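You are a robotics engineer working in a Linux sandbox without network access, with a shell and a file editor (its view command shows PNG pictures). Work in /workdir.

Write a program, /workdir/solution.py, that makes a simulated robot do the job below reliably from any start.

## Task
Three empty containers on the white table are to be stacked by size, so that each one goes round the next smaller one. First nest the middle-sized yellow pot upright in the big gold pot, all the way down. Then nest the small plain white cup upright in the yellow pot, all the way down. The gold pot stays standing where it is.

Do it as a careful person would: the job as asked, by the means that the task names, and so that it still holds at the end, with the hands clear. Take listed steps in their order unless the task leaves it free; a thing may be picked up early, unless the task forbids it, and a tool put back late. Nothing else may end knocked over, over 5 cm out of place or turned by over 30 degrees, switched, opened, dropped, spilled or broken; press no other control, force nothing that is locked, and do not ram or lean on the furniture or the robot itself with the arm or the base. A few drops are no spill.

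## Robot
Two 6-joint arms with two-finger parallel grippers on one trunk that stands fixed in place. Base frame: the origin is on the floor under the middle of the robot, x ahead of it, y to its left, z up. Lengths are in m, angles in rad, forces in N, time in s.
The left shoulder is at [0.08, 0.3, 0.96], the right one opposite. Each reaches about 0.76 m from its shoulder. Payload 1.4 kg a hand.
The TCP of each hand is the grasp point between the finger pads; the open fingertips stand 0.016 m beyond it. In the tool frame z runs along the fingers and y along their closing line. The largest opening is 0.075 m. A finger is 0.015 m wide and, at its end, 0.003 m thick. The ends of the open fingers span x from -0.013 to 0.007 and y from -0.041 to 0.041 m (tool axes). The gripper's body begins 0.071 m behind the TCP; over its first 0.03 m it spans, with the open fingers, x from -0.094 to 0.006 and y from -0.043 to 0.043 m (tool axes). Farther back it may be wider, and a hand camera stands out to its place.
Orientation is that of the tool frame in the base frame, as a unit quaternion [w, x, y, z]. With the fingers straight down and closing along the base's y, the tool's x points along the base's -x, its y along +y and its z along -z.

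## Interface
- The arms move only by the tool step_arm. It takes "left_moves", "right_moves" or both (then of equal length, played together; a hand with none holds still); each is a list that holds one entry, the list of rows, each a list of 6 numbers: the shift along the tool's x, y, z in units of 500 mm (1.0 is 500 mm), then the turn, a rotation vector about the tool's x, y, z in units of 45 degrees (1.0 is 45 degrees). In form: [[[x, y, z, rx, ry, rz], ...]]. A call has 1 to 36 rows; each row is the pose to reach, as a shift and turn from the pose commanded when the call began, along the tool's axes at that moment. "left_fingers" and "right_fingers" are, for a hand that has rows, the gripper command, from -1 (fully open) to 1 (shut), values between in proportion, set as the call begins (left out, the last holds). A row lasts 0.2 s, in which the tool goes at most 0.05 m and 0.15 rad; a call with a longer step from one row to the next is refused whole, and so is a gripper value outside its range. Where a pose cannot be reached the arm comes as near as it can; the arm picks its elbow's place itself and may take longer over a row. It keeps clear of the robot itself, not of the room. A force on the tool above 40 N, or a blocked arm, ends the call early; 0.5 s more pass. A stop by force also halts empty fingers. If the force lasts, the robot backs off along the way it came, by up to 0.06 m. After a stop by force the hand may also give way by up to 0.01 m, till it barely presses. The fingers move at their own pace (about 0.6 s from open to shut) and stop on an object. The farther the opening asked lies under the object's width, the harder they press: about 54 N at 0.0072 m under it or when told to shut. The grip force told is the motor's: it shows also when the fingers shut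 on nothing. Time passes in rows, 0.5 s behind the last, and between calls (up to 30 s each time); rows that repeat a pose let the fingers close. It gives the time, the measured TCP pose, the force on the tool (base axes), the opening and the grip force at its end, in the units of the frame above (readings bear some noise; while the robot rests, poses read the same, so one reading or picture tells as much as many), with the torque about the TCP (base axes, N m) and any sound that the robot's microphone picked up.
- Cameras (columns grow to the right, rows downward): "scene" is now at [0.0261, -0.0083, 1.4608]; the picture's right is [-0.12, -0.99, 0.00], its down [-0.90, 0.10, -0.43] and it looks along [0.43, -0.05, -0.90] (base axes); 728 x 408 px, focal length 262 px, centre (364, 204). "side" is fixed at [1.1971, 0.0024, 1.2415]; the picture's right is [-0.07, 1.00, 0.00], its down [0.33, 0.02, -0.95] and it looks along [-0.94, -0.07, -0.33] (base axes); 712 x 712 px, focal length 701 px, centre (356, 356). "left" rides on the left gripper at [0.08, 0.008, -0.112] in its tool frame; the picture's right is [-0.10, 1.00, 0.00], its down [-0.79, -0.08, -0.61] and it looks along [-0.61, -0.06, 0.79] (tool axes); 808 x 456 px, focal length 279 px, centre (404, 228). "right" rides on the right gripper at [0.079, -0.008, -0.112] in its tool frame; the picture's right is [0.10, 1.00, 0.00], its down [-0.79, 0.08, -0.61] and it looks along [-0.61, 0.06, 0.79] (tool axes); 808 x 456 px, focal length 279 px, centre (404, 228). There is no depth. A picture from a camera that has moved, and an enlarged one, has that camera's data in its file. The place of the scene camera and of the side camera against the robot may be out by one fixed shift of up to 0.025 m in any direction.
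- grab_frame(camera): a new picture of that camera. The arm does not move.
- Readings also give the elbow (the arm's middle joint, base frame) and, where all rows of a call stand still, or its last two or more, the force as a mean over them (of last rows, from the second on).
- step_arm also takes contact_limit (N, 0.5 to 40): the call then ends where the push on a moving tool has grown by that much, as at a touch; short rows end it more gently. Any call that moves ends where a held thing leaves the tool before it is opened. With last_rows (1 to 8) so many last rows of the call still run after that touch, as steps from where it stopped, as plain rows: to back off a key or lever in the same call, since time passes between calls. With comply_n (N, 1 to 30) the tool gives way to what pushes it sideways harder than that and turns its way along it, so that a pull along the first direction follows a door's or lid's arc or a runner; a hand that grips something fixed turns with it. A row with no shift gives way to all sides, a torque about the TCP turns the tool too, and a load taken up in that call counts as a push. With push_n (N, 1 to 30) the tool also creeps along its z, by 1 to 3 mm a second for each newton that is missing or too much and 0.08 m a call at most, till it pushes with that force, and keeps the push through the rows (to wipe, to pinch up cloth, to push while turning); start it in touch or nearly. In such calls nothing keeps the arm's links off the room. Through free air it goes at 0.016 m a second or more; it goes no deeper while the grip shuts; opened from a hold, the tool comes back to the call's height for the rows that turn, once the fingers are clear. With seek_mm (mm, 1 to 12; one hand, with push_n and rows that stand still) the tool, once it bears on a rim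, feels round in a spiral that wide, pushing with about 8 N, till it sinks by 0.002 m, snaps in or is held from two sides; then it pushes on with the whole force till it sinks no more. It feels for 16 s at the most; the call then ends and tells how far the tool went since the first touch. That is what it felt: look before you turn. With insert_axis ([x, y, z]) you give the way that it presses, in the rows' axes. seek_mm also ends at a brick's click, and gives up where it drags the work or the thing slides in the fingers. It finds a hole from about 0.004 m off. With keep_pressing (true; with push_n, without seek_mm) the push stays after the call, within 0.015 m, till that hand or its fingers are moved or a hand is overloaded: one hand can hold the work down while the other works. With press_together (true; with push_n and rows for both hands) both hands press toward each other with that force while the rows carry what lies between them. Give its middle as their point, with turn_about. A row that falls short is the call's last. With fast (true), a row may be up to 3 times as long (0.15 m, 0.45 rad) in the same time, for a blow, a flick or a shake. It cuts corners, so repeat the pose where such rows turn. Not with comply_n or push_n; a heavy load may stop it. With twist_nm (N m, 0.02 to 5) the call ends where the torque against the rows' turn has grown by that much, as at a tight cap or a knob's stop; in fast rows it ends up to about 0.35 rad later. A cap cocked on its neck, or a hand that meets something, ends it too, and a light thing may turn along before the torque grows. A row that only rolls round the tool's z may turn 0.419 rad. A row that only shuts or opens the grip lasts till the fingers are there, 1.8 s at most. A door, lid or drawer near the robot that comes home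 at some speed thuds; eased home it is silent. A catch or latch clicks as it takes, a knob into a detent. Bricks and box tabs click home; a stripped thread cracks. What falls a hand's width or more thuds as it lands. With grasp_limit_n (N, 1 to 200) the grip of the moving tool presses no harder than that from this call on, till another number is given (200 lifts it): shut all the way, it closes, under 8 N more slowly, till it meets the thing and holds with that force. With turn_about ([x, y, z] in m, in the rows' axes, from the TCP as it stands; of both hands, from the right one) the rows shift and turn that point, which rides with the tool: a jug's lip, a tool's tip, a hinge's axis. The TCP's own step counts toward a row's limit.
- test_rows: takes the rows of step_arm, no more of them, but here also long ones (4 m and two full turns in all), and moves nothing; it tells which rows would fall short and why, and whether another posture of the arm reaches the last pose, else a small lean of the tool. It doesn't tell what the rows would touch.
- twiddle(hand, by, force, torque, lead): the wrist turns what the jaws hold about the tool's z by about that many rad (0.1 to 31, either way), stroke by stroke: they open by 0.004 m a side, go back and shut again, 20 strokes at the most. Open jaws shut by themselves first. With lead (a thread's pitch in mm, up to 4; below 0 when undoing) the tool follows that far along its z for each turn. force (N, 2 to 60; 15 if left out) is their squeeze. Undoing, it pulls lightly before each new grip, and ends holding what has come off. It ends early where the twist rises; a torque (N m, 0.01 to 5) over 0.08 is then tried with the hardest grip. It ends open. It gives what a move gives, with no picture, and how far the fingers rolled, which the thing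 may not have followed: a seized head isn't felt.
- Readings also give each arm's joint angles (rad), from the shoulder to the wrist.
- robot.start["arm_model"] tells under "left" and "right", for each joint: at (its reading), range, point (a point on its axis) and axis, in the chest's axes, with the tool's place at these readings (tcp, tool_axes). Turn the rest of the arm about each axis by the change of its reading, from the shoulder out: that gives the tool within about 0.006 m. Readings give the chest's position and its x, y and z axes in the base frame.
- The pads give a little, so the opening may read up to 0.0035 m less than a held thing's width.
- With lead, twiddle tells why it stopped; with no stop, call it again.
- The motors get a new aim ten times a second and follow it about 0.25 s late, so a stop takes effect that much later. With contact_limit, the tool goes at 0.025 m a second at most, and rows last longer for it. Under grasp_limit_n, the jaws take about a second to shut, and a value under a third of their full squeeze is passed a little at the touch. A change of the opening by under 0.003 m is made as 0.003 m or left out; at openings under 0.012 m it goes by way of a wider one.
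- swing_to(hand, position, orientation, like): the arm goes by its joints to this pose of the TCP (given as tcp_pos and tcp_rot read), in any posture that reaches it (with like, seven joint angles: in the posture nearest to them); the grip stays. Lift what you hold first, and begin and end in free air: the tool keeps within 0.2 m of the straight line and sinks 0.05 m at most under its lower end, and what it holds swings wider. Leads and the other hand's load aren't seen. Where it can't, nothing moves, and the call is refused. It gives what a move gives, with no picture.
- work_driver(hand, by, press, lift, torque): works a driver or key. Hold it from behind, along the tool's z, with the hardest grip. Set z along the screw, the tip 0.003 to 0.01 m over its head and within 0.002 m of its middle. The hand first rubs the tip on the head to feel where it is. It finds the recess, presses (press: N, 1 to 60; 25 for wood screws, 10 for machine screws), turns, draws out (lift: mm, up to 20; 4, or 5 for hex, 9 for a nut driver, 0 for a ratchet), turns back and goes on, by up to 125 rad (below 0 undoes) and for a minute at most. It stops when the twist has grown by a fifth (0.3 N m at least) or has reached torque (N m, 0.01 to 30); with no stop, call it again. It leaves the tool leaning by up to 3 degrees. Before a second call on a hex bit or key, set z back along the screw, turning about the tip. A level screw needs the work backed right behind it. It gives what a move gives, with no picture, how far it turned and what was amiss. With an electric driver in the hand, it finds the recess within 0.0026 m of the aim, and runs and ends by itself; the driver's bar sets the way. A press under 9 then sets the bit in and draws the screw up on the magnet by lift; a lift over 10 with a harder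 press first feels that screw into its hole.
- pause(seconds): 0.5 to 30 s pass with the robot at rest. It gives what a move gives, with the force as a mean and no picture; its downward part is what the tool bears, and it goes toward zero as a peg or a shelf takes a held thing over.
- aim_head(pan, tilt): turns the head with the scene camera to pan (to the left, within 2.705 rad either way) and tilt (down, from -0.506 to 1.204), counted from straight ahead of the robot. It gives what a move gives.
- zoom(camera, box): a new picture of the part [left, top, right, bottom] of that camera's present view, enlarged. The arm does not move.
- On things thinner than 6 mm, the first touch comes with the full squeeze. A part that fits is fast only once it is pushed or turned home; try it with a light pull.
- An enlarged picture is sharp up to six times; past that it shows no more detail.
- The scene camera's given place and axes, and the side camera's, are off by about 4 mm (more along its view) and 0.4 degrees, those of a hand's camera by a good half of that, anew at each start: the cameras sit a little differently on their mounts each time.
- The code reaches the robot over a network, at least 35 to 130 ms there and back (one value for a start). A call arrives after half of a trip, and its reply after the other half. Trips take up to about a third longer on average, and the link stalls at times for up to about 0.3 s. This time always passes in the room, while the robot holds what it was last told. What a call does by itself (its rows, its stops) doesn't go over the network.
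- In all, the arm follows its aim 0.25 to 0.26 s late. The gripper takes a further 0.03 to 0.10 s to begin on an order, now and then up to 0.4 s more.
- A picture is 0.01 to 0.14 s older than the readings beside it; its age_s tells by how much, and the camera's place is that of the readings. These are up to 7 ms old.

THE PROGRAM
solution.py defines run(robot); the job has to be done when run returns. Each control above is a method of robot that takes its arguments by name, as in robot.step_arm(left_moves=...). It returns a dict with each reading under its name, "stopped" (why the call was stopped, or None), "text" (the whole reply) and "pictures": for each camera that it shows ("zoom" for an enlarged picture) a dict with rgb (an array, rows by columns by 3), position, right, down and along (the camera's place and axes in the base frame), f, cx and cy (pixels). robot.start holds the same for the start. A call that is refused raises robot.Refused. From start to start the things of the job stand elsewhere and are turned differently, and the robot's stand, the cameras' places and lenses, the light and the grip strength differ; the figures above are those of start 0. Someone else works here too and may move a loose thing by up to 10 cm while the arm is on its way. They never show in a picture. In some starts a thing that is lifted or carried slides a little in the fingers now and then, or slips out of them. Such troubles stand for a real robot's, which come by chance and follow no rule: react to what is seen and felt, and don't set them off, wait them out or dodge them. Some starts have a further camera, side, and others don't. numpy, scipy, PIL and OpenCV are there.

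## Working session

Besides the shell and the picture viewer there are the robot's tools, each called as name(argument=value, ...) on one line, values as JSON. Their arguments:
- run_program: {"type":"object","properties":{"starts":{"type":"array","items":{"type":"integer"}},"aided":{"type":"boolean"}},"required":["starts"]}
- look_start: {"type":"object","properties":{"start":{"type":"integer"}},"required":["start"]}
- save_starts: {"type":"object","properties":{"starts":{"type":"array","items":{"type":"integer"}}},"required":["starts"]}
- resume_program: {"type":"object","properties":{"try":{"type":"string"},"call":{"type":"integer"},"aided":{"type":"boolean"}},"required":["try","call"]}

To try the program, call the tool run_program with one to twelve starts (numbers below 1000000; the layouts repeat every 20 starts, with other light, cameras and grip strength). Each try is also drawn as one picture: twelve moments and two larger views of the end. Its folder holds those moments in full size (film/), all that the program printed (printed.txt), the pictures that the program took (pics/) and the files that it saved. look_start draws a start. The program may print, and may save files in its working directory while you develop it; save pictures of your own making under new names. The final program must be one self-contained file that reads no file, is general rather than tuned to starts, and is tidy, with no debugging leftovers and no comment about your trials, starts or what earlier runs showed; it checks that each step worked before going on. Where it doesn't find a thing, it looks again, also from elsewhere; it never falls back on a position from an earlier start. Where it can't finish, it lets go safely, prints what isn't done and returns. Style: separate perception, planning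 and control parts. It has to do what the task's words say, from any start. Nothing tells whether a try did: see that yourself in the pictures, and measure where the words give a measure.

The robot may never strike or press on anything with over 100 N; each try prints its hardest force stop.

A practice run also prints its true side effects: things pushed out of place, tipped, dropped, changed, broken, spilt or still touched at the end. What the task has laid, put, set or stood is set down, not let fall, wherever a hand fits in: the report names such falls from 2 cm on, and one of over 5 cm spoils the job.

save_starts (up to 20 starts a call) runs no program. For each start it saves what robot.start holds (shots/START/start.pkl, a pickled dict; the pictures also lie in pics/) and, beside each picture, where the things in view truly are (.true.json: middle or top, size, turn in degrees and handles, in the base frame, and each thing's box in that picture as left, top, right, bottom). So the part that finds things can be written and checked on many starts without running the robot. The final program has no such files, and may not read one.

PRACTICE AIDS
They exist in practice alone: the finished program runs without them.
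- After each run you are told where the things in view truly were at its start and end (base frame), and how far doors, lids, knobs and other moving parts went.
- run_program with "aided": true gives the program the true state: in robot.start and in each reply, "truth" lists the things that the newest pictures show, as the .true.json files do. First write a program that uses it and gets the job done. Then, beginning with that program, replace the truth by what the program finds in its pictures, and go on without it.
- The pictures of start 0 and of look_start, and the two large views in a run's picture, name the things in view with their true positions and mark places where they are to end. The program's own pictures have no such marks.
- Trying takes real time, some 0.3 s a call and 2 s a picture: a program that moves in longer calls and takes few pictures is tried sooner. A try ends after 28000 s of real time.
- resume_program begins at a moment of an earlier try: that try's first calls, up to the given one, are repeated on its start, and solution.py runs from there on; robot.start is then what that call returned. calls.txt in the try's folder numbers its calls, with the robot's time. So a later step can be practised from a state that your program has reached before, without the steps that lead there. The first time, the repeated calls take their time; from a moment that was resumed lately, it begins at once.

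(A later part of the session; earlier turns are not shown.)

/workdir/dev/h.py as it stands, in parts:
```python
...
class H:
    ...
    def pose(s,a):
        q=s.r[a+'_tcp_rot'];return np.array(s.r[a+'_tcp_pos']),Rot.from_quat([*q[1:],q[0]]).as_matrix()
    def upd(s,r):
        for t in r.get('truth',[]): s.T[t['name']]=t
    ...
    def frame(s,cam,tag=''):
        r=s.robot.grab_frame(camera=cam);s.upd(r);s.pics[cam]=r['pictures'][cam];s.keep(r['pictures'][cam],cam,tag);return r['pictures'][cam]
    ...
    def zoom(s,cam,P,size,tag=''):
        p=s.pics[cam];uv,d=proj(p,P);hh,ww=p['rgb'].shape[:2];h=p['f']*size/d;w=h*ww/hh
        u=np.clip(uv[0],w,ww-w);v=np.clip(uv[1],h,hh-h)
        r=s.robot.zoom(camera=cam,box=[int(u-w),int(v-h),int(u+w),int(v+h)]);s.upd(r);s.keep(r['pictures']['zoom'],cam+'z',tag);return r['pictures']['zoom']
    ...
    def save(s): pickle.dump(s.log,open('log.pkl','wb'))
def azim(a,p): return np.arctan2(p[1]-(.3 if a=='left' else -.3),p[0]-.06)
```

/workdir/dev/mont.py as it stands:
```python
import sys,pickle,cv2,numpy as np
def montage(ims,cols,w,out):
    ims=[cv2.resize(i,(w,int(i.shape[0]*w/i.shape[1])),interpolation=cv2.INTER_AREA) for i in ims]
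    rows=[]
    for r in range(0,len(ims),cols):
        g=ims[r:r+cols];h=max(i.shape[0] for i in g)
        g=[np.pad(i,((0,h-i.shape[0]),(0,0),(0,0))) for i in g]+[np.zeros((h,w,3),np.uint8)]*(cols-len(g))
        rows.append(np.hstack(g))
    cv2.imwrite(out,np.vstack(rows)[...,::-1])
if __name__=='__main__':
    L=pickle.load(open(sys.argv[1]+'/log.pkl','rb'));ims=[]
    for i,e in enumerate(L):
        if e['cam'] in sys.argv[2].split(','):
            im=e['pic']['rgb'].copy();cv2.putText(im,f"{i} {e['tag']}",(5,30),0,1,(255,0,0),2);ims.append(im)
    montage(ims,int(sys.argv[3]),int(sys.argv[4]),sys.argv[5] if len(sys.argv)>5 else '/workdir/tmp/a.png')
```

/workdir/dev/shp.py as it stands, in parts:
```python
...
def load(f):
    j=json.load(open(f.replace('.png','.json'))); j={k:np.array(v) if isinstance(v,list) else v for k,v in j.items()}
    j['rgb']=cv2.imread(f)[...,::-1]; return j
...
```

```bash
cd /workdir/dev; cat > mot.py <<'E'
import numpy as np
from scipy.spatial.transform import Rotation
UP = np.array([0.0, 0.0, 1.0])
def unit(v): return v / np.linalg.norm(v, axis=-1, keepdims=True)
def turn(rotvec): return Rotation.from_rotvec(rotvec).as_matrix()
def turn_of(matrix): return Rotation.from_matrix(matrix).as_rotvec()
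def attitude(heading, tilt):
    ahead = np.array([np.cos(heading), np.sin(heading), 0.0])
    z = ahead * np.sin(tilt) - UP * np.cos(tilt)
    y = np.cross(UP, ahead)
    return np.column_stack([np.cross(y, z), y, z])
class Chain:
    def __init__(self, start, side):
        model = start["arm_model"][side]
        chest, origin = np.array(start["chest axes"]).T, np.array(start["chest position"])
        self.live = np.linalg.norm(model["axis"], axis=1) > 0.5
        self.rest = np.array(model["at"])[self.live]
        self.limits = np.array(model["range"])[self.live]
        self.points = np.array(model["point"])[self.live] @ chest.T + origin
        self.axes = unit(np.array(model["axis"])[self.live] @ chest.T)
        self.tcp = chest @ model["tcp"] + origin
        self.tool = Rotation.from_matrix(chest @ np.array(model["tool_axes"]).T).as_matrix()
    def forward(self, q):
        rot, shift, points, axes = np.eye(3), np.zeros(3), [], []
        for point, axis, step in zip(self.points, self.axes, turn(self.axes * (q - self.rest)[:, None])):
            points.append(rot @ point + shift); axes.append(rot @ axis)
            shift = shift + rot @ (point - step @ point); rot = rot @ step
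        return rot @ self.tcp + shift, rot @ self.tool, np.array(points), np.array(axes)
    def inverse(self, p, R, q):
        for _ in range(40):
            at, rot, points, axes = self.forward(q)
            error = np.r_[p - at, 0.2 * turn_of(R @ rot.T)]
            if np.linalg.norm(error) < 5e-5: break
            J = np.vstack([np.cross(axes, at - points).T, 0.2 * axes.T])
            step = J.T @ np.linalg.solve(J @ J.T + 2e-5 * np.eye(6), error)
            q = np.clip(q + step / max(1.0, np.abs(step).max() / 0.2), self.limits[:,0]+.02,self.limits[:,1]-.02)
        return q, np.linalg.norm(error)
FRICTION=np.array([4,12,8,6,6,5.5])*1e-3
def follow(h,a,way,speed=.03,gap=None,hold=1,**kw):
    if not hasattr(h,'lag'): h.lag={s:np.zeros(6) for s in('left','right')};h.ch={s:Chain(h.robot.start,s) for s in('left','right')}
    ch=h.ch[a];p,R=h.pose(a)
    q,_=ch.inverse(p,R,np.array(h.r[a+'_joint angles'])[ch.live])
    way=[(p,R)]+[(np.array(x),y) for x,y in way]
    L=[max(np.linalg.norm(b[0]-c[0])/speed,np.linalg.norm(turn_of(b[1].T@c[1]))/.11,1e-6) for b,c in zip(way,way[1:])]
    S=np.r_[0,np.cumsum(L)];n=int(np.clip(np.ceil(1.5*S[-1]),2,34))
    lead=h.lag[a];cp,cR=ch.forward(q+lead)[:2];rows=[]
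    for u in np.arange(1,n+1)/n:
        s=S[-1]*u*u*(3-2*u);i=min(np.searchsorted(S,s,side='right')-1,len(L)-1);f=(s-S[i])/L[i]
        pp=way[i][0]+(way[i+1][0]-way[i][0])*f;RR=way[i][1]@turn(f*turn_of(way[i][1].T@way[i+1][1]))
        q2,e=ch.inverse(pp,RR,q)
        if e>1e-3: print('   unreachable',e)
        lead=np.clip(lead+3*(q2-q),-FRICTION,FRICTION);q=q2
        tp,tR=ch.forward(q+lead)[:2]
        rows.append([float(x) for x in np.r_[cR.T@(tp-cp)/.5,turn_of(cR.T@tR)/(np.pi/4)]])
    k={a+'_moves':[rows+rows[-1:]*hold]}
    if gap is not None:k[a+'_fingers']=float(1-gap/.0375)
    h.r=h.robot.step_arm(**k,**kw);h.upd(h.r)
    p1,R1=h.pose(a);qm,_=ch.inverse(p1,R1,q)
    h.lag[a]=np.clip(q+lead-qm,-FRICTION,FRICTION)
    print(f"  {a} t={h.r['time']} err",np.round((p1-way[-1][0])*1e3,1),np.round(np.degrees(turn_of(R1@way[-1][1].T)),1),'F',h.r[a+'_wrist_force'],'gap',h.r[a+'_finger_gap'],h.r[a+'_gripper_force'],h.r['stopped'] or '',[l for l in h.r['text'].split('\n') if 'sound' in l or 'hear' in l or 'short' in l] or '')
E
cd ..; cat > solution.py <<'E'
import sys; sys.path.insert(0,'/workdir/dev')
from h import *
from mot import follow,attitude
def tilt_for(r): return np.radians(np.interp(r,[.5,.56,.6,.64,.68,.72],[30,33,41,50,59,70]))
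def run(robot):
    h=H(robot);rng=np.random.default_rng()
    def park(a):
        sy=1 if a=='left' else -1;az=.4 if a=='left' else -.1
        return np.array([.06+.26*np.cos(az),.3*sy+.26*np.sin(az),1.05]),attitude(az,.7)
    for a in ('left','right'):
        p,R=h.pose(a);follow(h,a,[(p+[0,0,.07],R),park(a)],gap=.01)
    h.r=robot.aim_head(pan=.25,tilt=1.0)
    h.frame('scene','survey')
    for n in ('marker pot','pencil pot','mixing cup'):
        h.zoom('scene',np.array(h.T[n]['centre'])+rng.normal(size=3)*.005,.11,n)
    for n in ('marker pot','pencil pot','mixing cup'):
        c=np.array(h.T[n]['centre']);c[2]=h.T[n]['foot_top_z'][1]
        a='left' if c[1]>0 else 'right';r=np.hypot(c[0]-.06,c[1]-(.3 if a=='left' else -.3))
        R=attitude(azim(a,c),tilt_for(r));fw=np.array([np.cos(azim(a,c)),np.sin(azim(a,c)),0])
        p=c-fw*.05;p[2]=.94
        follow(h,a,[(p+[0,0,.03],R),(p,R)]);h.frame(a,n+' far')
        p=c+[0,0,.04]
        follow(h,a,[(c+[0,0,.07],R),(p,R)]);h.frame(a,n+' near')
        follow(h,a,[(p+rng.normal(size=3)*.003,R)])
        follow(h,a,[(p-fw*.02+[0,0,.08],R),park(a)])
    h.save()
E
```

```text
(no output)
```

run_program(starts=[0,1,2,3,4,5,6,7,8], aided=true)

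```text
start 0: the program ran to its end; ended at 44 s after 25 calls; force stops 0; side effects: none; picture: runs/005_start0/film.png
truly, at the start (base frame, m): marker pot middle [0.593, 0.047, 0.805], turned 175.0 degrees; pencil pot middle [0.527, -0.248, 0.818], turned 108.0 degrees; mixing cup middle [0.424, 0.256, 0.8], turned 57.0 degrees
truly, at the end (base frame, m): marker pot middle [0.593, 0.047, 0.805], turned 175.0 degrees; pencil pot middle [0.527, -0.248, 0.818], turned 108.0 degrees; mixing cup middle [0.424, 0.256, 0.8], turned 57.0 degrees
  left t=3.8 err [-1.5 -0.8  0.4] [ 0.1  0.  -0.3] F [2.1, -0.1, 2.2] gap 0.0099 0.0  
  right t=7.4 err [-0.5  0.5  0.2] [-0.1 -0.3  0.2] F [1.5, 1.4, 2.5] gap 0.0102 0.1  
  left t=14.4 err [ 0.2  0.1 -0.7] [ 0.   0.  -0.3] F [0.2, -0.6, 1.0] gap 0.0099 0.2  
  left t=16.2 err [ 0.3  0.3 -0.6] [ 0.1 -0.3  0.1] F [-4.0, 2.5, 0.2] gap 0.0099 0.1  
  left t=17.5 err [ 0.8  0.8 -1.3] [ 0.2 -0.1 -0. ] F [-7.1, 3.4, -1.2] gap 0.0099 0.1  
  left t=23.6 err [-0.2 -1.1  1.1] [ 0.2 -0.1 -0.2] F [1.0, -1.5, -2.0] gap 0.0099 0.0  
  right t=26.8 err [-0.6  1.  -1. ] [-0.1  0.1  0.1] F [-0.4, -0.7, 0.8] gap 0.0102 0.1  
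  right t=28.7 err [-0.1  0.2  0.1] [ 0.1 -0.1  0.2] F [-1.4, 1.1, 1.7] gap 0.0102 0.1  
  right t=29.9 err [-2.2 -0.6 -4.9] [-0.1  0.9 -0.1] F [-1.2, -1.1, -1.5] gap 0.0102 0.1  
  right t=33.7 err [-0.6  1.   3.1] [ 0.1 -0.9  0.4] F [1.6, 1.1, 1.5] gap 0.0102 0.0  
  left t=36.7 err [ 0.   0.9 -3. ] [-0.   0.3 -0. ] F [0.1, 0.4, 1.2] gap 0.0099 0.0  
  left t=38.5 err [-0.9 -1.9 -1.2] [-0.   0.3 -0.1] F [-0.4, -0.3, 1.6] gap 0.0099 0.1  
  left t=39.8 err [-1.7 -0.8 -3.6] [0.1 0.5 0.1] F [-0.5, -0.2, 0.7] gap 0.0099 0.0  
  left t=43.6 err [-0.1 -0.9 -0.4] [ 0.1 -0.3 -0.3] F [-0.7, -0.4, -4.6] gap 0.0099 0.0

start 1: the program ran to its end; ended at 51 s after 25 calls; force stops 0; side effects: none; picture: runs/005_start1/film.png
truly, at the start (base frame, m): marker pot middle [0.577, 0.032, 0.805], turned 89.0 degrees; pencil pot middle [0.669, -0.169, 0.818], turned -37.0 degrees; mixing cup middle [0.644, 0.164, 0.8], turned 76.0 degrees
truly, at the end (base frame, m): marker pot middle [0.577, 0.032, 0.805], turned 89.0 degrees; pencil pot middle [0.669, -0.169, 0.818], turned -37.0 degrees; mixing cup middle [0.644, 0.164, 0.8], turned 76.0 degrees
  left t=3.8 err [-1.  -0.2  0.9] [ 0.2 -0.2 -0.1] F [2.5, -0.1, 2.3] gap 0.0103 0.0  
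  right t=7.4 err [-1.7 -0.4  1.1] [ 0.1 -0.2  0.1] F [2.5, 1.4, 3.4] gap 0.0095 0.1  
  left t=14.2 err [-0.7  0.4 -3.7] [0.1 0.1 0.1] F [-3.5, 2.0, -0.6] gap 0.0103 0.0  
  left t=16.1 err [ 1.2 -0.7  1.4] [ 0.1 -0.1  0.1] F [0.4, -0.4, 1.6] gap 0.0103 0.1  
  left t=17.3 err [-1.4  0.  -4.6] [ 0.1  0.5 -0.2] F [-3.4, 1.8, -0.3] gap 0.0103 0.2  
  left t=23.5 err [0.5 0.6 0.3] [-0.2 -0.4 -0.3] F [1.0, -0.3, -0.8] gap 0.0103 0.0  
  right t=28.1 err [0.4 0.5 1.9] [-0.1  0.1  0.2] F [0.4, -0.8, 1.9] gap 0.0095 0.1  
  right t=29.9 err [ 0.2  0.2 -1.2] [ 0.1  0.  -0.1] F [-0.1, 0.4, 1.7] gap 0.0095 0.1  
  right t=31.1 err [ -1.2   0.8 -11.7] [-0.1  1.2  0.2] F [7.1, 2.7, -0.3] gap 0.0095 0.2  
  right t=36.7 err [-1.4 -1.1  3. ] [ 0.3 -1.8  0.1] F [1.4, 0.3, 2.4] gap 0.0095 0.0  
  left t=41.7 err [-1.9 -1.5 -6.6] [-0.2  0.4 -0.2] F [1.8, 0.4, 2.2] gap 0.0103 0.0  
  left t=43.5 err [-0.2  0.9 -0.3] [0.1 0.  0. ] F [-0.3, -0.2, 1.9] gap 0.0103 0.0  
  left t=44.7 err [-1.1 -0.6 -3.2] [ 0.1  0.3 -0.1] F [-10.4, 2.7, -1.7] gap 0.0103 0.1  
  left t=50.5 err [ 1.3 -0.1 -0.6] [ 0.   0.1 -0.6] F [1.7, -0.5, 0.4] gap 0.0103 0.1

start 2: the program ran to its end; ended at 46 s after 25 calls; force stops 0; side effects: none; picture: runs/005_start2/film.png
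truly, at the start (base frame, m): marker pot middle [0.517, 0.228, 0.805], turned 168.0 degrees; pencil pot middle [0.612, 0.048, 0.818], turned 164.0 degrees; mixing cup middle [0.428, 0.464, 0.8], turned 119.0 degrees; desk mat middle [0.73, 0.54, 0.761], turned -90.0 degrees
truly, at the end (base frame, m): marker pot middle [0.517, 0.228, 0.805], turned 168.0 degrees; pencil pot middle [0.612, 0.048, 0.818], turned 164.0 degrees; mixing cup middle [0.428, 0.464, 0.8], turned 119.0 degrees
  left t=3.9 err [-1.2 -1.2  1.1] [-0.  -0.2 -0.2] F [1.1, -0.6, 2.2] gap 0.0099 0.0  
  right t=7.5 err [-0.5  0.9  1.2] [-0.  -0.1  0.1] F [2.1, 1.7, 1.7] gap 0.0099 0.0  
  left t=13.4 err [ 0.1 -2.  -0.8] [-0.1  0.3 -0.3] F [0.3, -0.1, 2.3] gap 0.0099 0.0  
  left t=15.4 err [ 0.8  1.  -0.3] [ 0.1 -0.2  0.1] F [0.5, 1.1, 2.8] gap 0.0099 0.0  
  left t=16.8 err [-0.5 -0.9 -2.1] [-0.   0.1 -0.3] F [-4.3, -0.5, -1.3] gap 0.0099 0.0  
  left t=21.3 err [-0.2 -0.6  1.3] [ 0.2 -0.4 -0.4] F [2.2, 0.4, 1.6] gap 0.0099 0.1  
  left t=26.9 err [-0.9 -0.7 -0.2] [-0.1  0.2 -0.3] F [-0.3, 0.5, 1.8] gap 0.0099 0.0  
  left t=28.9 err [-0.2 -0.2  0.5] [ 0.1 -0.1  0.2] F [8.5, -3.3, 2.2] gap 0.0099 0.0  
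  left t=30.4 err [ 0.2 -1.1  1.3] [-0.2 -0.2  0.1] F [-8.2, 4.5, -0.4] gap 0.0099 0.1  
  left t=36.9 err [-0.2 -0.5  0.4] [ 0.2 -0.4 -0.3] F [1.1, -2.2, -0.8] gap 0.0099 0.0  
  left t=39.4 err [-2.5 -1.3 -3.7] [-0.4  0.8  0.3] F [0.2, -0.7, 1.5] gap 0.0099 0.0  
  left t=41.4 err [-1.8 -0.2 -3. ] [-0.1  0.1  0.1] F [-0.3, -0.3, 1.8] gap 0.0099 0.2  
  left t=42.8 err [-3.2 -1.7 -3.4] [-0.2  0.6  0.3] F [4.2, 0.1, -0.1] gap 0.0099 0.2  
  left t=46.1 err [-2.2 -0.3 -0.6] [-0.4 -0.3 -0.2] F [1.4, 2.0, 1.6] gap 0.0099 0.0

start 3: the program ran to its end; ended at 47 s after 25 calls; force stops 0; side effects: none; picture: runs/005_start3/film.png
truly, at the start (base frame, m): marker pot middle [0.532, 0.122, 0.805], turned -113.0 degrees; pencil pot middle [0.596, -0.112, 0.818], turned -101.0 degrees; mixing cup middle [0.562, 0.39, 0.8], turned 36.0 degrees
truly, at the end (base frame, m): marker pot middle [0.532, 0.122, 0.805], turned -113.0 degrees; pencil pot middle [0.596, -0.112, 0.818], turned -101.0 degrees; mixing cup middle [0.537, 0.324, 0.8], turned 34.0 degrees
  left t=3.9 err [-1.2 -0.   0.4] [ 0.2  0.1 -0. ] F [1.6, -1.4, 1.5] gap 0.0099 0.1  
  right t=7.5 err [-0.9 -0.7  1.1] [-0.  -0.5  0. ] F [0.5, 1.4, 2.3] gap 0.0105 0.0  
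  left t=14.0 err [ 1.1 -0.4  0.6] [-0.  -0.2 -0.2] F [-0.6, 0.5, 1.8] gap 0.0099 0.0  
  left t=16.0 err [ 0.8 -0.5 -0.3] [-0.1 -0.1 -0.1] F [0.9, 0.3, 1.5] gap 0.0099 0.1  
  left t=17.4 err [-0.5 -0.1 -1.9] [0.2 0.  0.2] F [-3.4, 1.0, 0.1] gap 0.0099 0.1  
  left t=22.8 err [-2.6 -0.4 -0.6] [0.1 0.1 0.1] F [0.6, -0.3, 0.0] gap 0.0099 0.1  
  right t=27.3 err [-1.3  0.9  0.2] [-0.1 -0.3  0.2] F [-0.6, -1.0, 2.1] gap 0.0105 0.1  
  right t=29.2 err [-1.7  0.4  6.1] [ 0.3 -0.   0.3] F [-0.5, 0.4, 0.5] gap 0.0105 0.2  
  right t=30.6 err [-0.4  0.8 -3.1] [ 0.1  0.2 -0. ] F [-6.5, -2.8, -1.2] gap 0.0105 0.0  
  right t=35.6 err [ 0.7  0.2 -1.7] [ 0.2 -0.5  0.2] F [2.2, 1.3, 1.7] gap 0.0105 0.1  
  left t=39.3 err [-0.8 -1.7 -3. ] [-0.1  0.4 -0.2] F [0.3, 0.7, 3.2] gap 0.0099 0.1  
  left t=41.3 err [-0.9  0.7 -1. ] [-0.   0.4 -0.2] F [0.8, -0.8, 1.6] gap 0.0099 0.1  
  left t=42.6 err [-0.8 -1.1 -1.6] [-0.   0.2 -0.1] F [-3.9, -1.1, -1.4] gap 0.0099 0.0  
  left t=47.1 err [-0.1 -0.3 -0.8] [ 0.1 -0.4 -0.2] F [4.1, -0.8, 3.7] gap 0.0099 0.0

start 4: the program ran to its end; ended at 38 s after 25 calls; force stops 0; side effects: none; picture: runs/005_start4/film.png
truly, at the start (base frame, m): marker pot middle [0.429, 0.476, 0.805], turned 38.0 degrees; pencil pot middle [0.465, 0.244, 0.818], turned -59.0 degrees; mixing cup middle [0.231, 0.489, 0.8], turned 23.0 degrees; desk mat middle [0.24, 0.933, 0.761], turned -45.0 degrees
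truly, at the end (base frame, m): marker pot middle [0.429, 0.476, 0.805], turned 38.0 degrees; pencil pot middle [0.465, 0.244, 0.818], turned -59.0 degrees; mixing cup middle [0.231, 0.489, 0.8], turned 23.0 degrees
  left t=4.2 err [-1.6 -1.   0.7] [ 0.2 -0.2 -0. ] F [0.7, 2.4, 1.6] gap 0.0101 0.1  
  right t=7.8 err [-1.2  0.7 -0.2] [-0.1 -0.2  0.3] F [2.0, -0.6, 1.5] gap 0.0103 0.1  
  left t=12.1 err [-1.9 -1.  -2.2] [ 0.   0.  -0.1] F [-0.7, -0.4, 1.5] gap 0.0101 0.1  
  left t=13.9 err [-1.5  1.1 -2.4] [0.  0.2 0.1] F [0.1, 0.0, 1.6] gap 0.0101 0.1  
  left t=15.2 err [-0.1 -0.6 -1.6] [-0.2  0.3 -0.2] F [-3.2, -1.3, -1.0] gap 0.0101 0.0  
  left t=18.5 err [-0.5  0.7 -0.5] [-0.1 -0.2  0.4] F [1.6, 2.1, 0.5] gap 0.0101 0.2  
  left t=21.6 err [ 0.3 -3.3 -2.5] [-0.3  0.6 -0.5] F [-0.6, -0.8, 2.1] gap 0.0101 0.0  
  left t=23.3 err [-2.9 -0.7 -4.9] [ 0.3  0.7 -0.1] F [1.3, 0.6, 2.0] gap 0.0101 0.1  
  left t=24.6 err [-3.2  0.3 -5.3] [-0.2  0.9  0.1] F [-3.9, -0.2, -1.3] gap 0.0101 0.0  
  left t=28.6 err [ 0.4 -0.4 -1.6] [ 0.1 -0.3 -0.2] F [1.5, -0.1, 1.9] gap 0.0101 0.1  
  left t=31.2 err [-1.7 -1.6  0.8] [-0.   0.2 -0.2] F [1.9, -0.5, 1.4] gap 0.0101 0.1  
  left t=33.1 err [-1.2 -0.4 -3. ] [-0.7 -0.2  0.4] F [-0.1, 0.3, 2.9] gap 0.0101 0.0  
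  left t=34.5 err [0.3 0.7 0.3] [ 0.3 -0.2  0.2] F [-1.5, 0.0, -1.3] gap 0.0101 0.1  
  left t=37.7 err [-0.5 -0.5 -5.2] [ 0.   1.3 -0.1] F [-1.5, 0.1, -2.8] gap 0.0101 0.0

start 5: the program ran to its end; ended at 41 s after 25 calls; force stops 0; side effects: none; picture: runs/005_start5/film.png
truly, at the start (base frame, m): marker pot middle [0.498, 0.128, 0.805], turned 28.0 degrees; pencil pot middle [0.527, -0.152, 0.818], turned -158.0 degrees; mixing cup middle [0.429, 0.327, 0.8], turned -120.0 degrees
truly, at the end (base frame, m): marker pot middle [0.498, 0.128, 0.805], turned 28.0 degrees; pencil pot middle [0.527, -0.152, 0.818], turned -158.0 degrees; mixing cup middle [0.485, 0.295, 0.8], turned -122.0 degrees
  left t=3.8 err [-1.2 -0.5  1. ] [ 0.1  0.  -0. ] F [2.6, -1.1, 2.6] gap 0.0101 0.1  
  right t=7.5 err [-1.7 -0.5  1.7] [ 0.1 -0.3  0.1] F [1.5, 0.5, 2.5] gap 0.0101 0.1  
  left t=13.1 err [-0.5 -2.  -2.2] [ 0.   0.1 -0.3] F [0.5, -0.2, 1.8] gap 0.0101 0.0  
  left t=14.9 err [-0.5 -0.7 -0.9] [0.  0.  0.1] F [-0.3, 0.6, 1.3] gap 0.0101 0.2  
  left t=16.2 err [ 1.7 -1.1 -1.4] [ 0.1  0.  -0.1] F [-1.6, 0.4, 0.5] gap 0.0101 0.0  
  left t=21.2 err [-1.   0.2  0.6] [-0.  -0.4 -0.1] F [-0.4, 0.0, -2.6] gap 0.0101 0.1  
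  right t=24.8 err [-0.   0.2 -0.6] [-0.1  0.1  0.1] F [-0.4, -0.6, 1.4] gap 0.0101 0.0  
  right t=26.6 err [ 0.3 -0.8  1. ] [ 0.2 -0.2 -0. ] F [0.7, 0.8, 2.3] gap 0.0101 0.0  
  right t=27.9 err [-1.5  0.2 -3.1] [-0.3  0.4  0.1] F [-4.8, -1.6, -1.4] gap 0.0101 0.1  
  right t=32.3 err [1.4 0.2 0.5] [-0.2 -0.4  0.1] F [1.9, 0.9, 1.4] gap 0.0101 0.0  
  left t=34.9 err [-0.6 -2.  -3.2] [-0.3  0.4 -0.4] F [-0.1, 0.7, 1.9] gap 0.0101 0.0  
  left t=36.8 err [-0.7  1.2 -1.1] [ 0.1  0.1 -0. ] F [-0.5, -0.8, 1.0] gap 0.0101 0.2  
  left t=38.0 err [-1.4 -0.7 -2.8] [ 0.   0.6 -0. ] F [-2.8, -1.0, -1.1] gap 0.0101 0.1  
  left t=41.4 err [0.2 0.3 0.4] [ 0.1 -0.4 -0.1] F [-0.2, -1.4, -3.1] gap 0.0101 0.0

start 6: the program ran to its end; ended at 46 s after 25 calls; force stops 0; side effects: none; picture: runs/005_start6/film.png
truly, at the start (base frame, m): marker pot middle [0.687, -0.059, 0.805], turned -166.0 degrees; pencil pot middle [0.518, -0.161, 0.818], turned -40.0 degrees; mixing cup middle [0.54, 0.271, 0.8], turned 3.0 degrees
truly, at the end (base frame, m): marker pot middle [0.687, -0.059, 0.805], turned -166.0 degrees; pencil pot middle [0.517, -0.159, 0.818], turned -42.0 degrees; mixing cup middle [0.54, 0.271, 0.8], turned 3.0 degrees
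  left t=3.9 err [-1.6  0.2  0.4] [ 0.2 -0.3 -0. ] F [1.4, -0.2, 2.8] gap 0.01 0.0  
  right t=7.5 err [ 0.5  0.2 -0.1] [ 0.  -0.1  0.3] F [1.6, -0.2, 1.8] gap 0.0097 0.0  
  right t=14.5 err [-0.7  1.4  1.7] [ 0.1 -0.1  0.1] F [0.1, 0.3, 1.0] gap 0.0097 0.1  
  right t=16.5 err [-1.3  0.2  2.3] [0.1 0.  0.3] F [-0.7, -0.2, 2.0] gap 0.0097 0.0  
  right t=17.8 err [-1.   0.5  4.9] [ 0.3 -0.2 -0. ] F [-10.4, -5.2, 2.0] gap 0.0097 0.1  
  right t=24.0 err [ 2.9  1.1 -3.6] [-0.2  0.2  0.3] F [3.3, -1.1, 2.6] gap 0.0097 0.1  
  right t=27.4 err [ -5.1  -0.4 -11.6] [ 0.1  1.4 -0. ] F [2.5, -0.2, 2.1] gap 0.0097 0.1  
  right t=29.3 err [-2.9  0.2 -6.5] [-0.1  0.3  0.1] F [0.7, -0.5, 1.7] gap 0.0097 0.0  
  right t=30.6 err [1.3 0.9 0.2] [ 0.1  0.1 -0.1] F [-3.9, -0.9, -1.3] gap 0.0097 0.0  
  right t=34.8 err [ 1.4 -1.1  0.1] [-0.2  0.1  0.2] F [1.7, 1.1, 2.4] gap 0.0097 0.0  
  left t=38.4 err [-1.1 -1.2 -1.1] [ 0.2  0.6 -0. ] F [-0.7, 0.4, 1.4] gap 0.01 0.0  
  left t=40.3 err [0.5 1.3 1.7] [ 0.1 -0.1 -0.2] F [0.5, -0.8, 1.9] gap 0.01 0.0  
  left t=41.6 err [-1.5  0.3 -3.8] [ 0.1  0.3 -0.3] F [-4.7, 0.7, -0.6] gap 0.01 0.1  
  left t=46.0 err [-0.3 -1.5  0.1] [-0.3 -0.4 -0.1] F [1.8, -0.3, 1.7] gap 0.01 0.0

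start 7: the program ran to its end; ended at 46 s after 25 calls; force stops 0; side effects: none; picture: runs/005_start7/film.png
truly, at the start (base frame, m): marker pot middle [0.633, 0.183, 0.805], turned -91.0 degrees; pencil pot middle [0.557, -0.018, 0.818], turned 100.0 degrees; mixing cup middle [0.544, 0.473, 0.8], turned 46.0 degrees
truly, at the end (base frame, m): marker pot middle [0.633, 0.183, 0.805], turned -91.0 degrees; pencil pot middle [0.557, -0.018, 0.818], turned 100.0 degrees; mixing cup middle [0.544, 0.473, 0.8], turned 46.0 degrees
  left t=3.8 err [-1.6 -0.1  0.8] [ 0.  -0.2  0. ] F [0.7, -1.6, 0.7] gap 0.01 0.0  
  right t=7.4 err [-0.5  0.8  1. ] [-0.  -0.2  0.1] F [1.2, 0.9, 3.0] gap 0.0102 0.1  
  left t=13.7 err [ 0.5 -0.3  0.3] [-0.1  0.2  0.1] F [-0.2, 0.3, 1.6] gap 0.01 0.0  
  left t=15.5 err [-0.3 -0.4 -2. ] [-0.1 -0.  -0. ] F [-0.4, 0.3, 2.6] gap 0.01 0.1  
  left t=16.8 err [-2.1  1.5 -7.4] [ 0.3  0.8 -0. ] F [8.1, 0.2, 1.1] gap 0.01 0.0  
  left t=22.4 err [-0.4  0.1  0.3] [ 0.1 -0.1 -0.3] F [1.9, -1.8, 1.4] gap 0.01 0.0  
  right t=27.2 err [ 0.8 -0.1  0.3] [-0.1 -0.1  0.2] F [1.3, 0.7, 1.9] gap 0.0102 0.1  
  right t=28.8 err [-0.4  1.7 -0.6] [0.  0.  0.1] F [-5.6, -3.5, -0.7] gap 0.0102 0.0  
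  right t=30.1 err [ 0.2 -0.6 -0.3] [ 0.2  0.2 -0.2] F [-7.0, -3.2, -1.3] gap 0.0102 0.1  
  right t=35.5 err [ 0.4 -0.   1.8] [-0.1 -0.5  0.2] F [2.0, 0.9, 2.1] gap 0.0102 0.1  
  left t=38.9 err [-0.3 -1.6 -0.6] [-0.1 -0.  -0.5] F [-2.0, 0.2, 1.5] gap 0.01 0.0  
  left t=40.7 err [-1.8  0.4  0.8] [-0.1 -0.2  0.3] F [-1.1, 0.6, 1.2] gap 0.01 0.0  
  left t=42.1 err [-1.6 -0.5 -5.4] [-0.2  0.5  0. ] F [-3.6, -0.1, -0.6] gap 0.01 0.1  
  left t=46.3 err [ 0.4 -0.4  0. ] [-0.   0.2 -0.1] F [1.9, -0.1, 1.8] gap 0.01 0.1

start 8: the program ran to its end; ended at 51 s after 25 calls; force stops 0; side effects: none; picture: runs/005_start8/film.png
truly, at the start (base frame, m): marker pot middle [0.477, 0.017, 0.805], turned 90.0 degrees; pencil pot middle [0.52, -0.176, 0.818], turned -126.0 degrees; mixing cup middle [0.681, 0.103, 0.8], turned -159.0 degrees
truly, at the end (base frame, m): marker pot middle [0.477, 0.017, 0.805], turned 90.0 degrees; pencil pot middle [0.52, -0.176, 0.818], turned -126.0 degrees; mixing cup middle [0.681, 0.103, 0.8], turned -159.0 degrees
  left t=3.9 err [-0.9 -0.3  2.2] [-0.1 -0.4 -0.4] F [1.8, -0.8, 2.9] gap 0.0101 0.2  
  right t=7.5 err [-0.5  0.4  0.6] [-0.  -0.4  0. ] F [1.1, 1.4, 2.4] gap 0.009 0.1  
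  left t=14.9 err [-0.1  0.8 -1.3] [ 0.1  0.3 -0.2] F [-0.4, 0.0, 1.5] gap 0.0101 0.0  
  left t=16.9 err [-0.4 -1.2 -2.2] [ 0.  -0.   0.1] F [1.7, -0.3, 0.9] gap 0.0101 0.0  
  left t=18.3 err [-0.7 -3.4 -1.7] [-0.2  0.1 -0.4] F [-5.6, 2.2, -0.1] gap 0.0101 0.1  
  left t=24.4 err [0.2 1.8 1.1] [-0.1 -0.4  0. ] F [0.1, -1.4, -1.7] gap 0.0101 0.0  
  right t=27.8 err [-0.6  1.6 -0.2] [-0.3 -0.2  0. ] F [0.0, 0.2, 1.6] gap 0.009 0.0  
  right t=29.8 err [-0.2  2.3 -0.8] [0.4 0.2 0.4] F [-0.6, 1.0, 1.5] gap 0.009 0.1  
  right t=31.2 err [-2.1 -0.2 -3.8] [-0.1  0.6  0.1] F [4.8, 1.3, 0.4] gap 0.009 0.1  
  right t=35.5 err [-0.6 -0.2  2.7] [-0.  -0.3  0.5] F [2.1, 0.8, 0.7] gap 0.009 0.0  
  left t=41.1 err [-1.1 -2.5 -3.2] [-0.5  0.4 -0.3] F [0.4, 1.4, 1.7] gap 0.0101 0.1  
  left t=43.1 err [0.8 0.  1.5] [-0.1 -0.2 -0. ] F [-0.1, -0.1, 2.6] gap 0.0101 0.1  
  left t=44.5 err [-1.7  0.1 -4. ] [ 0.3  0.3 -0.3] F [-7.9, 2.0, 0.1] gap 0.0101 0.1  
  left t=51.1 err [1.7 0.6 2.5] [-0.1 -0.6 -0.5] F [0.5, -1.4, -2.3] gap 0.0101 0.2
```

```bash
cd /workdir; sed -i 's/^def run(robot):/def run(robot):\n    sys.stdout=open("dbg.txt","w",buffering=1)/' solution.py; python3 - <<'E'
import sys;sys.path.insert(0,'dev')
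from mont import *
ims=[];hs=[]
for s in range(9):
    L=pickle.load(open(f'runs/005_start{s}/log.pkl','rb'))
    ims.append(L[0]['pic']['rgb'])
    if s in(1,3,6,8): hs+=[e['pic']['rgb'] for e in L[4:] if 'near' in e['tag']]
montage(ims,3,540,'tmp/a.png');montage(hs,3,540,'tmp/b.png')
E
```

```text
(no output)
```

run_program(starts=[9,10,11,12,14,15,16,17,19], aided=true)

```text
start 9: the program ran to its end; ended at 42 s after 25 calls; force stops 0; side effects: none; picture: runs/006_start9/film.png
truly, at the start (base frame, m): marker pot middle [0.527, 0.185, 0.805], turned -70.0 degrees; pencil pot middle [0.604, -0.094, 0.818], turned 117.0 degrees; mixing cup middle [0.433, 0.316, 0.8], turned -178.0 degrees
truly, at the end (base frame, m): marker pot middle [0.527, 0.185, 0.805], turned -70.0 degrees; pencil pot middle [0.604, -0.094, 0.818], turned 117.0 degrees; mixing cup middle [0.51, 0.296, 0.8], turned 178.0 degrees

start 10: the program ran to its end; ended at 45 s after 25 calls; force stops 0; side effects: none; picture: runs/006_start10/film.png
truly, at the start (base frame, m): marker pot middle [0.53, 0.074, 0.805], turned -155.0 degrees; pencil pot middle [0.516, -0.115, 0.818], turned -47.0 degrees; mixing cup middle [0.484, 0.211, 0.8], turned 40.0 degrees
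truly, at the end (base frame, m): marker pot middle [0.53, 0.074, 0.805], turned -155.0 degrees; pencil pot middle [0.516, -0.115, 0.818], turned -47.0 degrees; mixing cup middle [0.547, 0.179, 0.8], turned 40.0 degrees

start 11: the program ran to its end; ended at 45 s after 25 calls; force stops 0; side effects: none; picture: runs/006_start11/film.png
truly, at the start (base frame, m): marker pot middle [0.503, 0.096, 0.805], turned 124.0 degrees; pencil pot middle [0.526, -0.167, 0.818], turned -11.0 degrees; mixing cup middle [0.581, 0.32, 0.8], turned 21.0 degrees
truly, at the end (base frame, m): marker pot middle [0.503, 0.096, 0.805], turned 124.0 degrees; pencil pot middle [0.526, -0.167, 0.818], turned -11.0 degrees; mixing cup middle [0.581, 0.32, 0.8], turned 21.0 degrees

start 12: the program ran to its end; ended at 46 s after 25 calls; force stops 0; side effects: none; picture: runs/006_start12/film.png
truly, at the start (base frame, m): marker pot middle [0.615, 0.029, 0.805], turned -118.0 degrees; pencil pot middle [0.475, -0.211, 0.818], turned 79.0 degrees; mixing cup middle [0.5, 0.239, 0.8], turned 117.0 degrees
truly, at the end (base frame, m): marker pot middle [0.615, 0.029, 0.805], turned -118.0 degrees; pencil pot middle [0.475, -0.211, 0.818], turned 79.0 degrees; mixing cup middle [0.5, 0.239, 0.8], turned 117.0 degrees

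start 14: the program ran to its end; ended at 45 s after 25 calls; force stops 0; side effects: none; picture: runs/006_start14/film.png
truly, at the start (base frame, m): marker pot middle [0.53, 0.067, 0.805], turned -60.0 degrees; pencil pot middle [0.578, -0.108, 0.818], turned -147.0 degrees; mixing cup middle [0.453, 0.335, 0.8], turned -176.0 degrees; desk mat middle [0.73, 0.54, 0.761], turned -90.0 degrees
truly, at the end (base frame, m): marker pot middle [0.53, 0.067, 0.805], turned -60.0 degrees; pencil pot middle [0.578, -0.108, 0.818], turned -147.0 degrees; mixing cup middle [0.453, 0.335, 0.8], turned -176.0 degrees

start 15: the program ran to its end; ended at 45 s after 25 calls; force stops 0; side effects: none; picture: runs/006_start15/film.png
truly, at the start (base frame, m): marker pot middle [0.483, 0.222, 0.805], turned 109.0 degrees; pencil pot middle [0.534, 0.026, 0.818], turned 61.0 degrees; mixing cup middle [0.524, 0.462, 0.8], turned 69.0 degrees
truly, at the end (base frame, m): marker pot middle [0.483, 0.222, 0.805], turned 109.0 degrees; pencil pot middle [0.534, 0.026, 0.818], turned 61.0 degrees; mixing cup middle [0.524, 0.462, 0.8], turned 69.0 degrees

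start 16: the program ran to its end; ended at 44 s after 25 calls; force stops 0; side effects: none; picture: runs/006_start16/film.png
truly, at the start (base frame, m): marker pot middle [0.45, -0.088, 0.805], turned -72.0 degrees; pencil pot middle [0.544, -0.272, 0.818], turned -129.0 degrees; mixing cup middle [0.598, 0.147, 0.8], turned -160.0 degrees; chair seat middle [0.563, 0.519, 0.552], turned to 0.0 degrees (shut 0.0, open 360.0)
truly, at the end (base frame, m): marker pot middle [0.45, -0.088, 0.805], turned -72.0 degrees; pencil pot middle [0.544, -0.272, 0.818], turned -129.0 degrees; mixing cup middle [0.598, 0.147, 0.8], turned -160.0 degrees
truly, parts that move: chair seat turns from 0 (shut) to 360 (open) degrees: 0 at the start, 0 to 0 on the way, 0 at the end

start 17: the program ran to its end; ended at 43 s after 25 calls; force stops 0; side effects: none; picture: runs/006_start17/film.png
truly, at the start (base frame, m): marker pot middle [0.61, -0.034, 0.805], turned -32.0 degrees; pencil pot middle [0.408, -0.199, 0.818], turned 151.0 degrees; mixing cup middle [0.501, 0.277, 0.8], turned 21.0 degrees; desk mat middle [0.73, 0.39, 0.761], turned -90.0 degrees
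truly, at the end (base frame, m): marker pot middle [0.61, -0.034, 0.805], turned -32.0 degrees; pencil pot middle [0.408, -0.199, 0.818], turned 151.0 degrees; mixing cup middle [0.497, 0.366, 0.8], turned 21.0 degrees

start 19: the program ran to its end; ended at 46 s after 25 calls; force stops 0; side effects: none; picture: runs/006_start19/film.png
truly, at the start (base frame, m): marker pot middle [0.633, 0.171, 0.805], turned -37.0 degrees; pencil pot middle [0.57, -0.2, 0.818], turned 70.0 degrees; mixing cup middle [0.479, 0.207, 0.8], turned -100.0 degrees
truly, at the end (base frame, m): marker pot middle [0.633, 0.171, 0.805], turned -37.0 degrees; pencil pot middle [0.57, -0.2, 0.818], turned 70.0 degrees; mixing cup middle [0.479, 0.207, 0.8], turned -100.0 degrees
```

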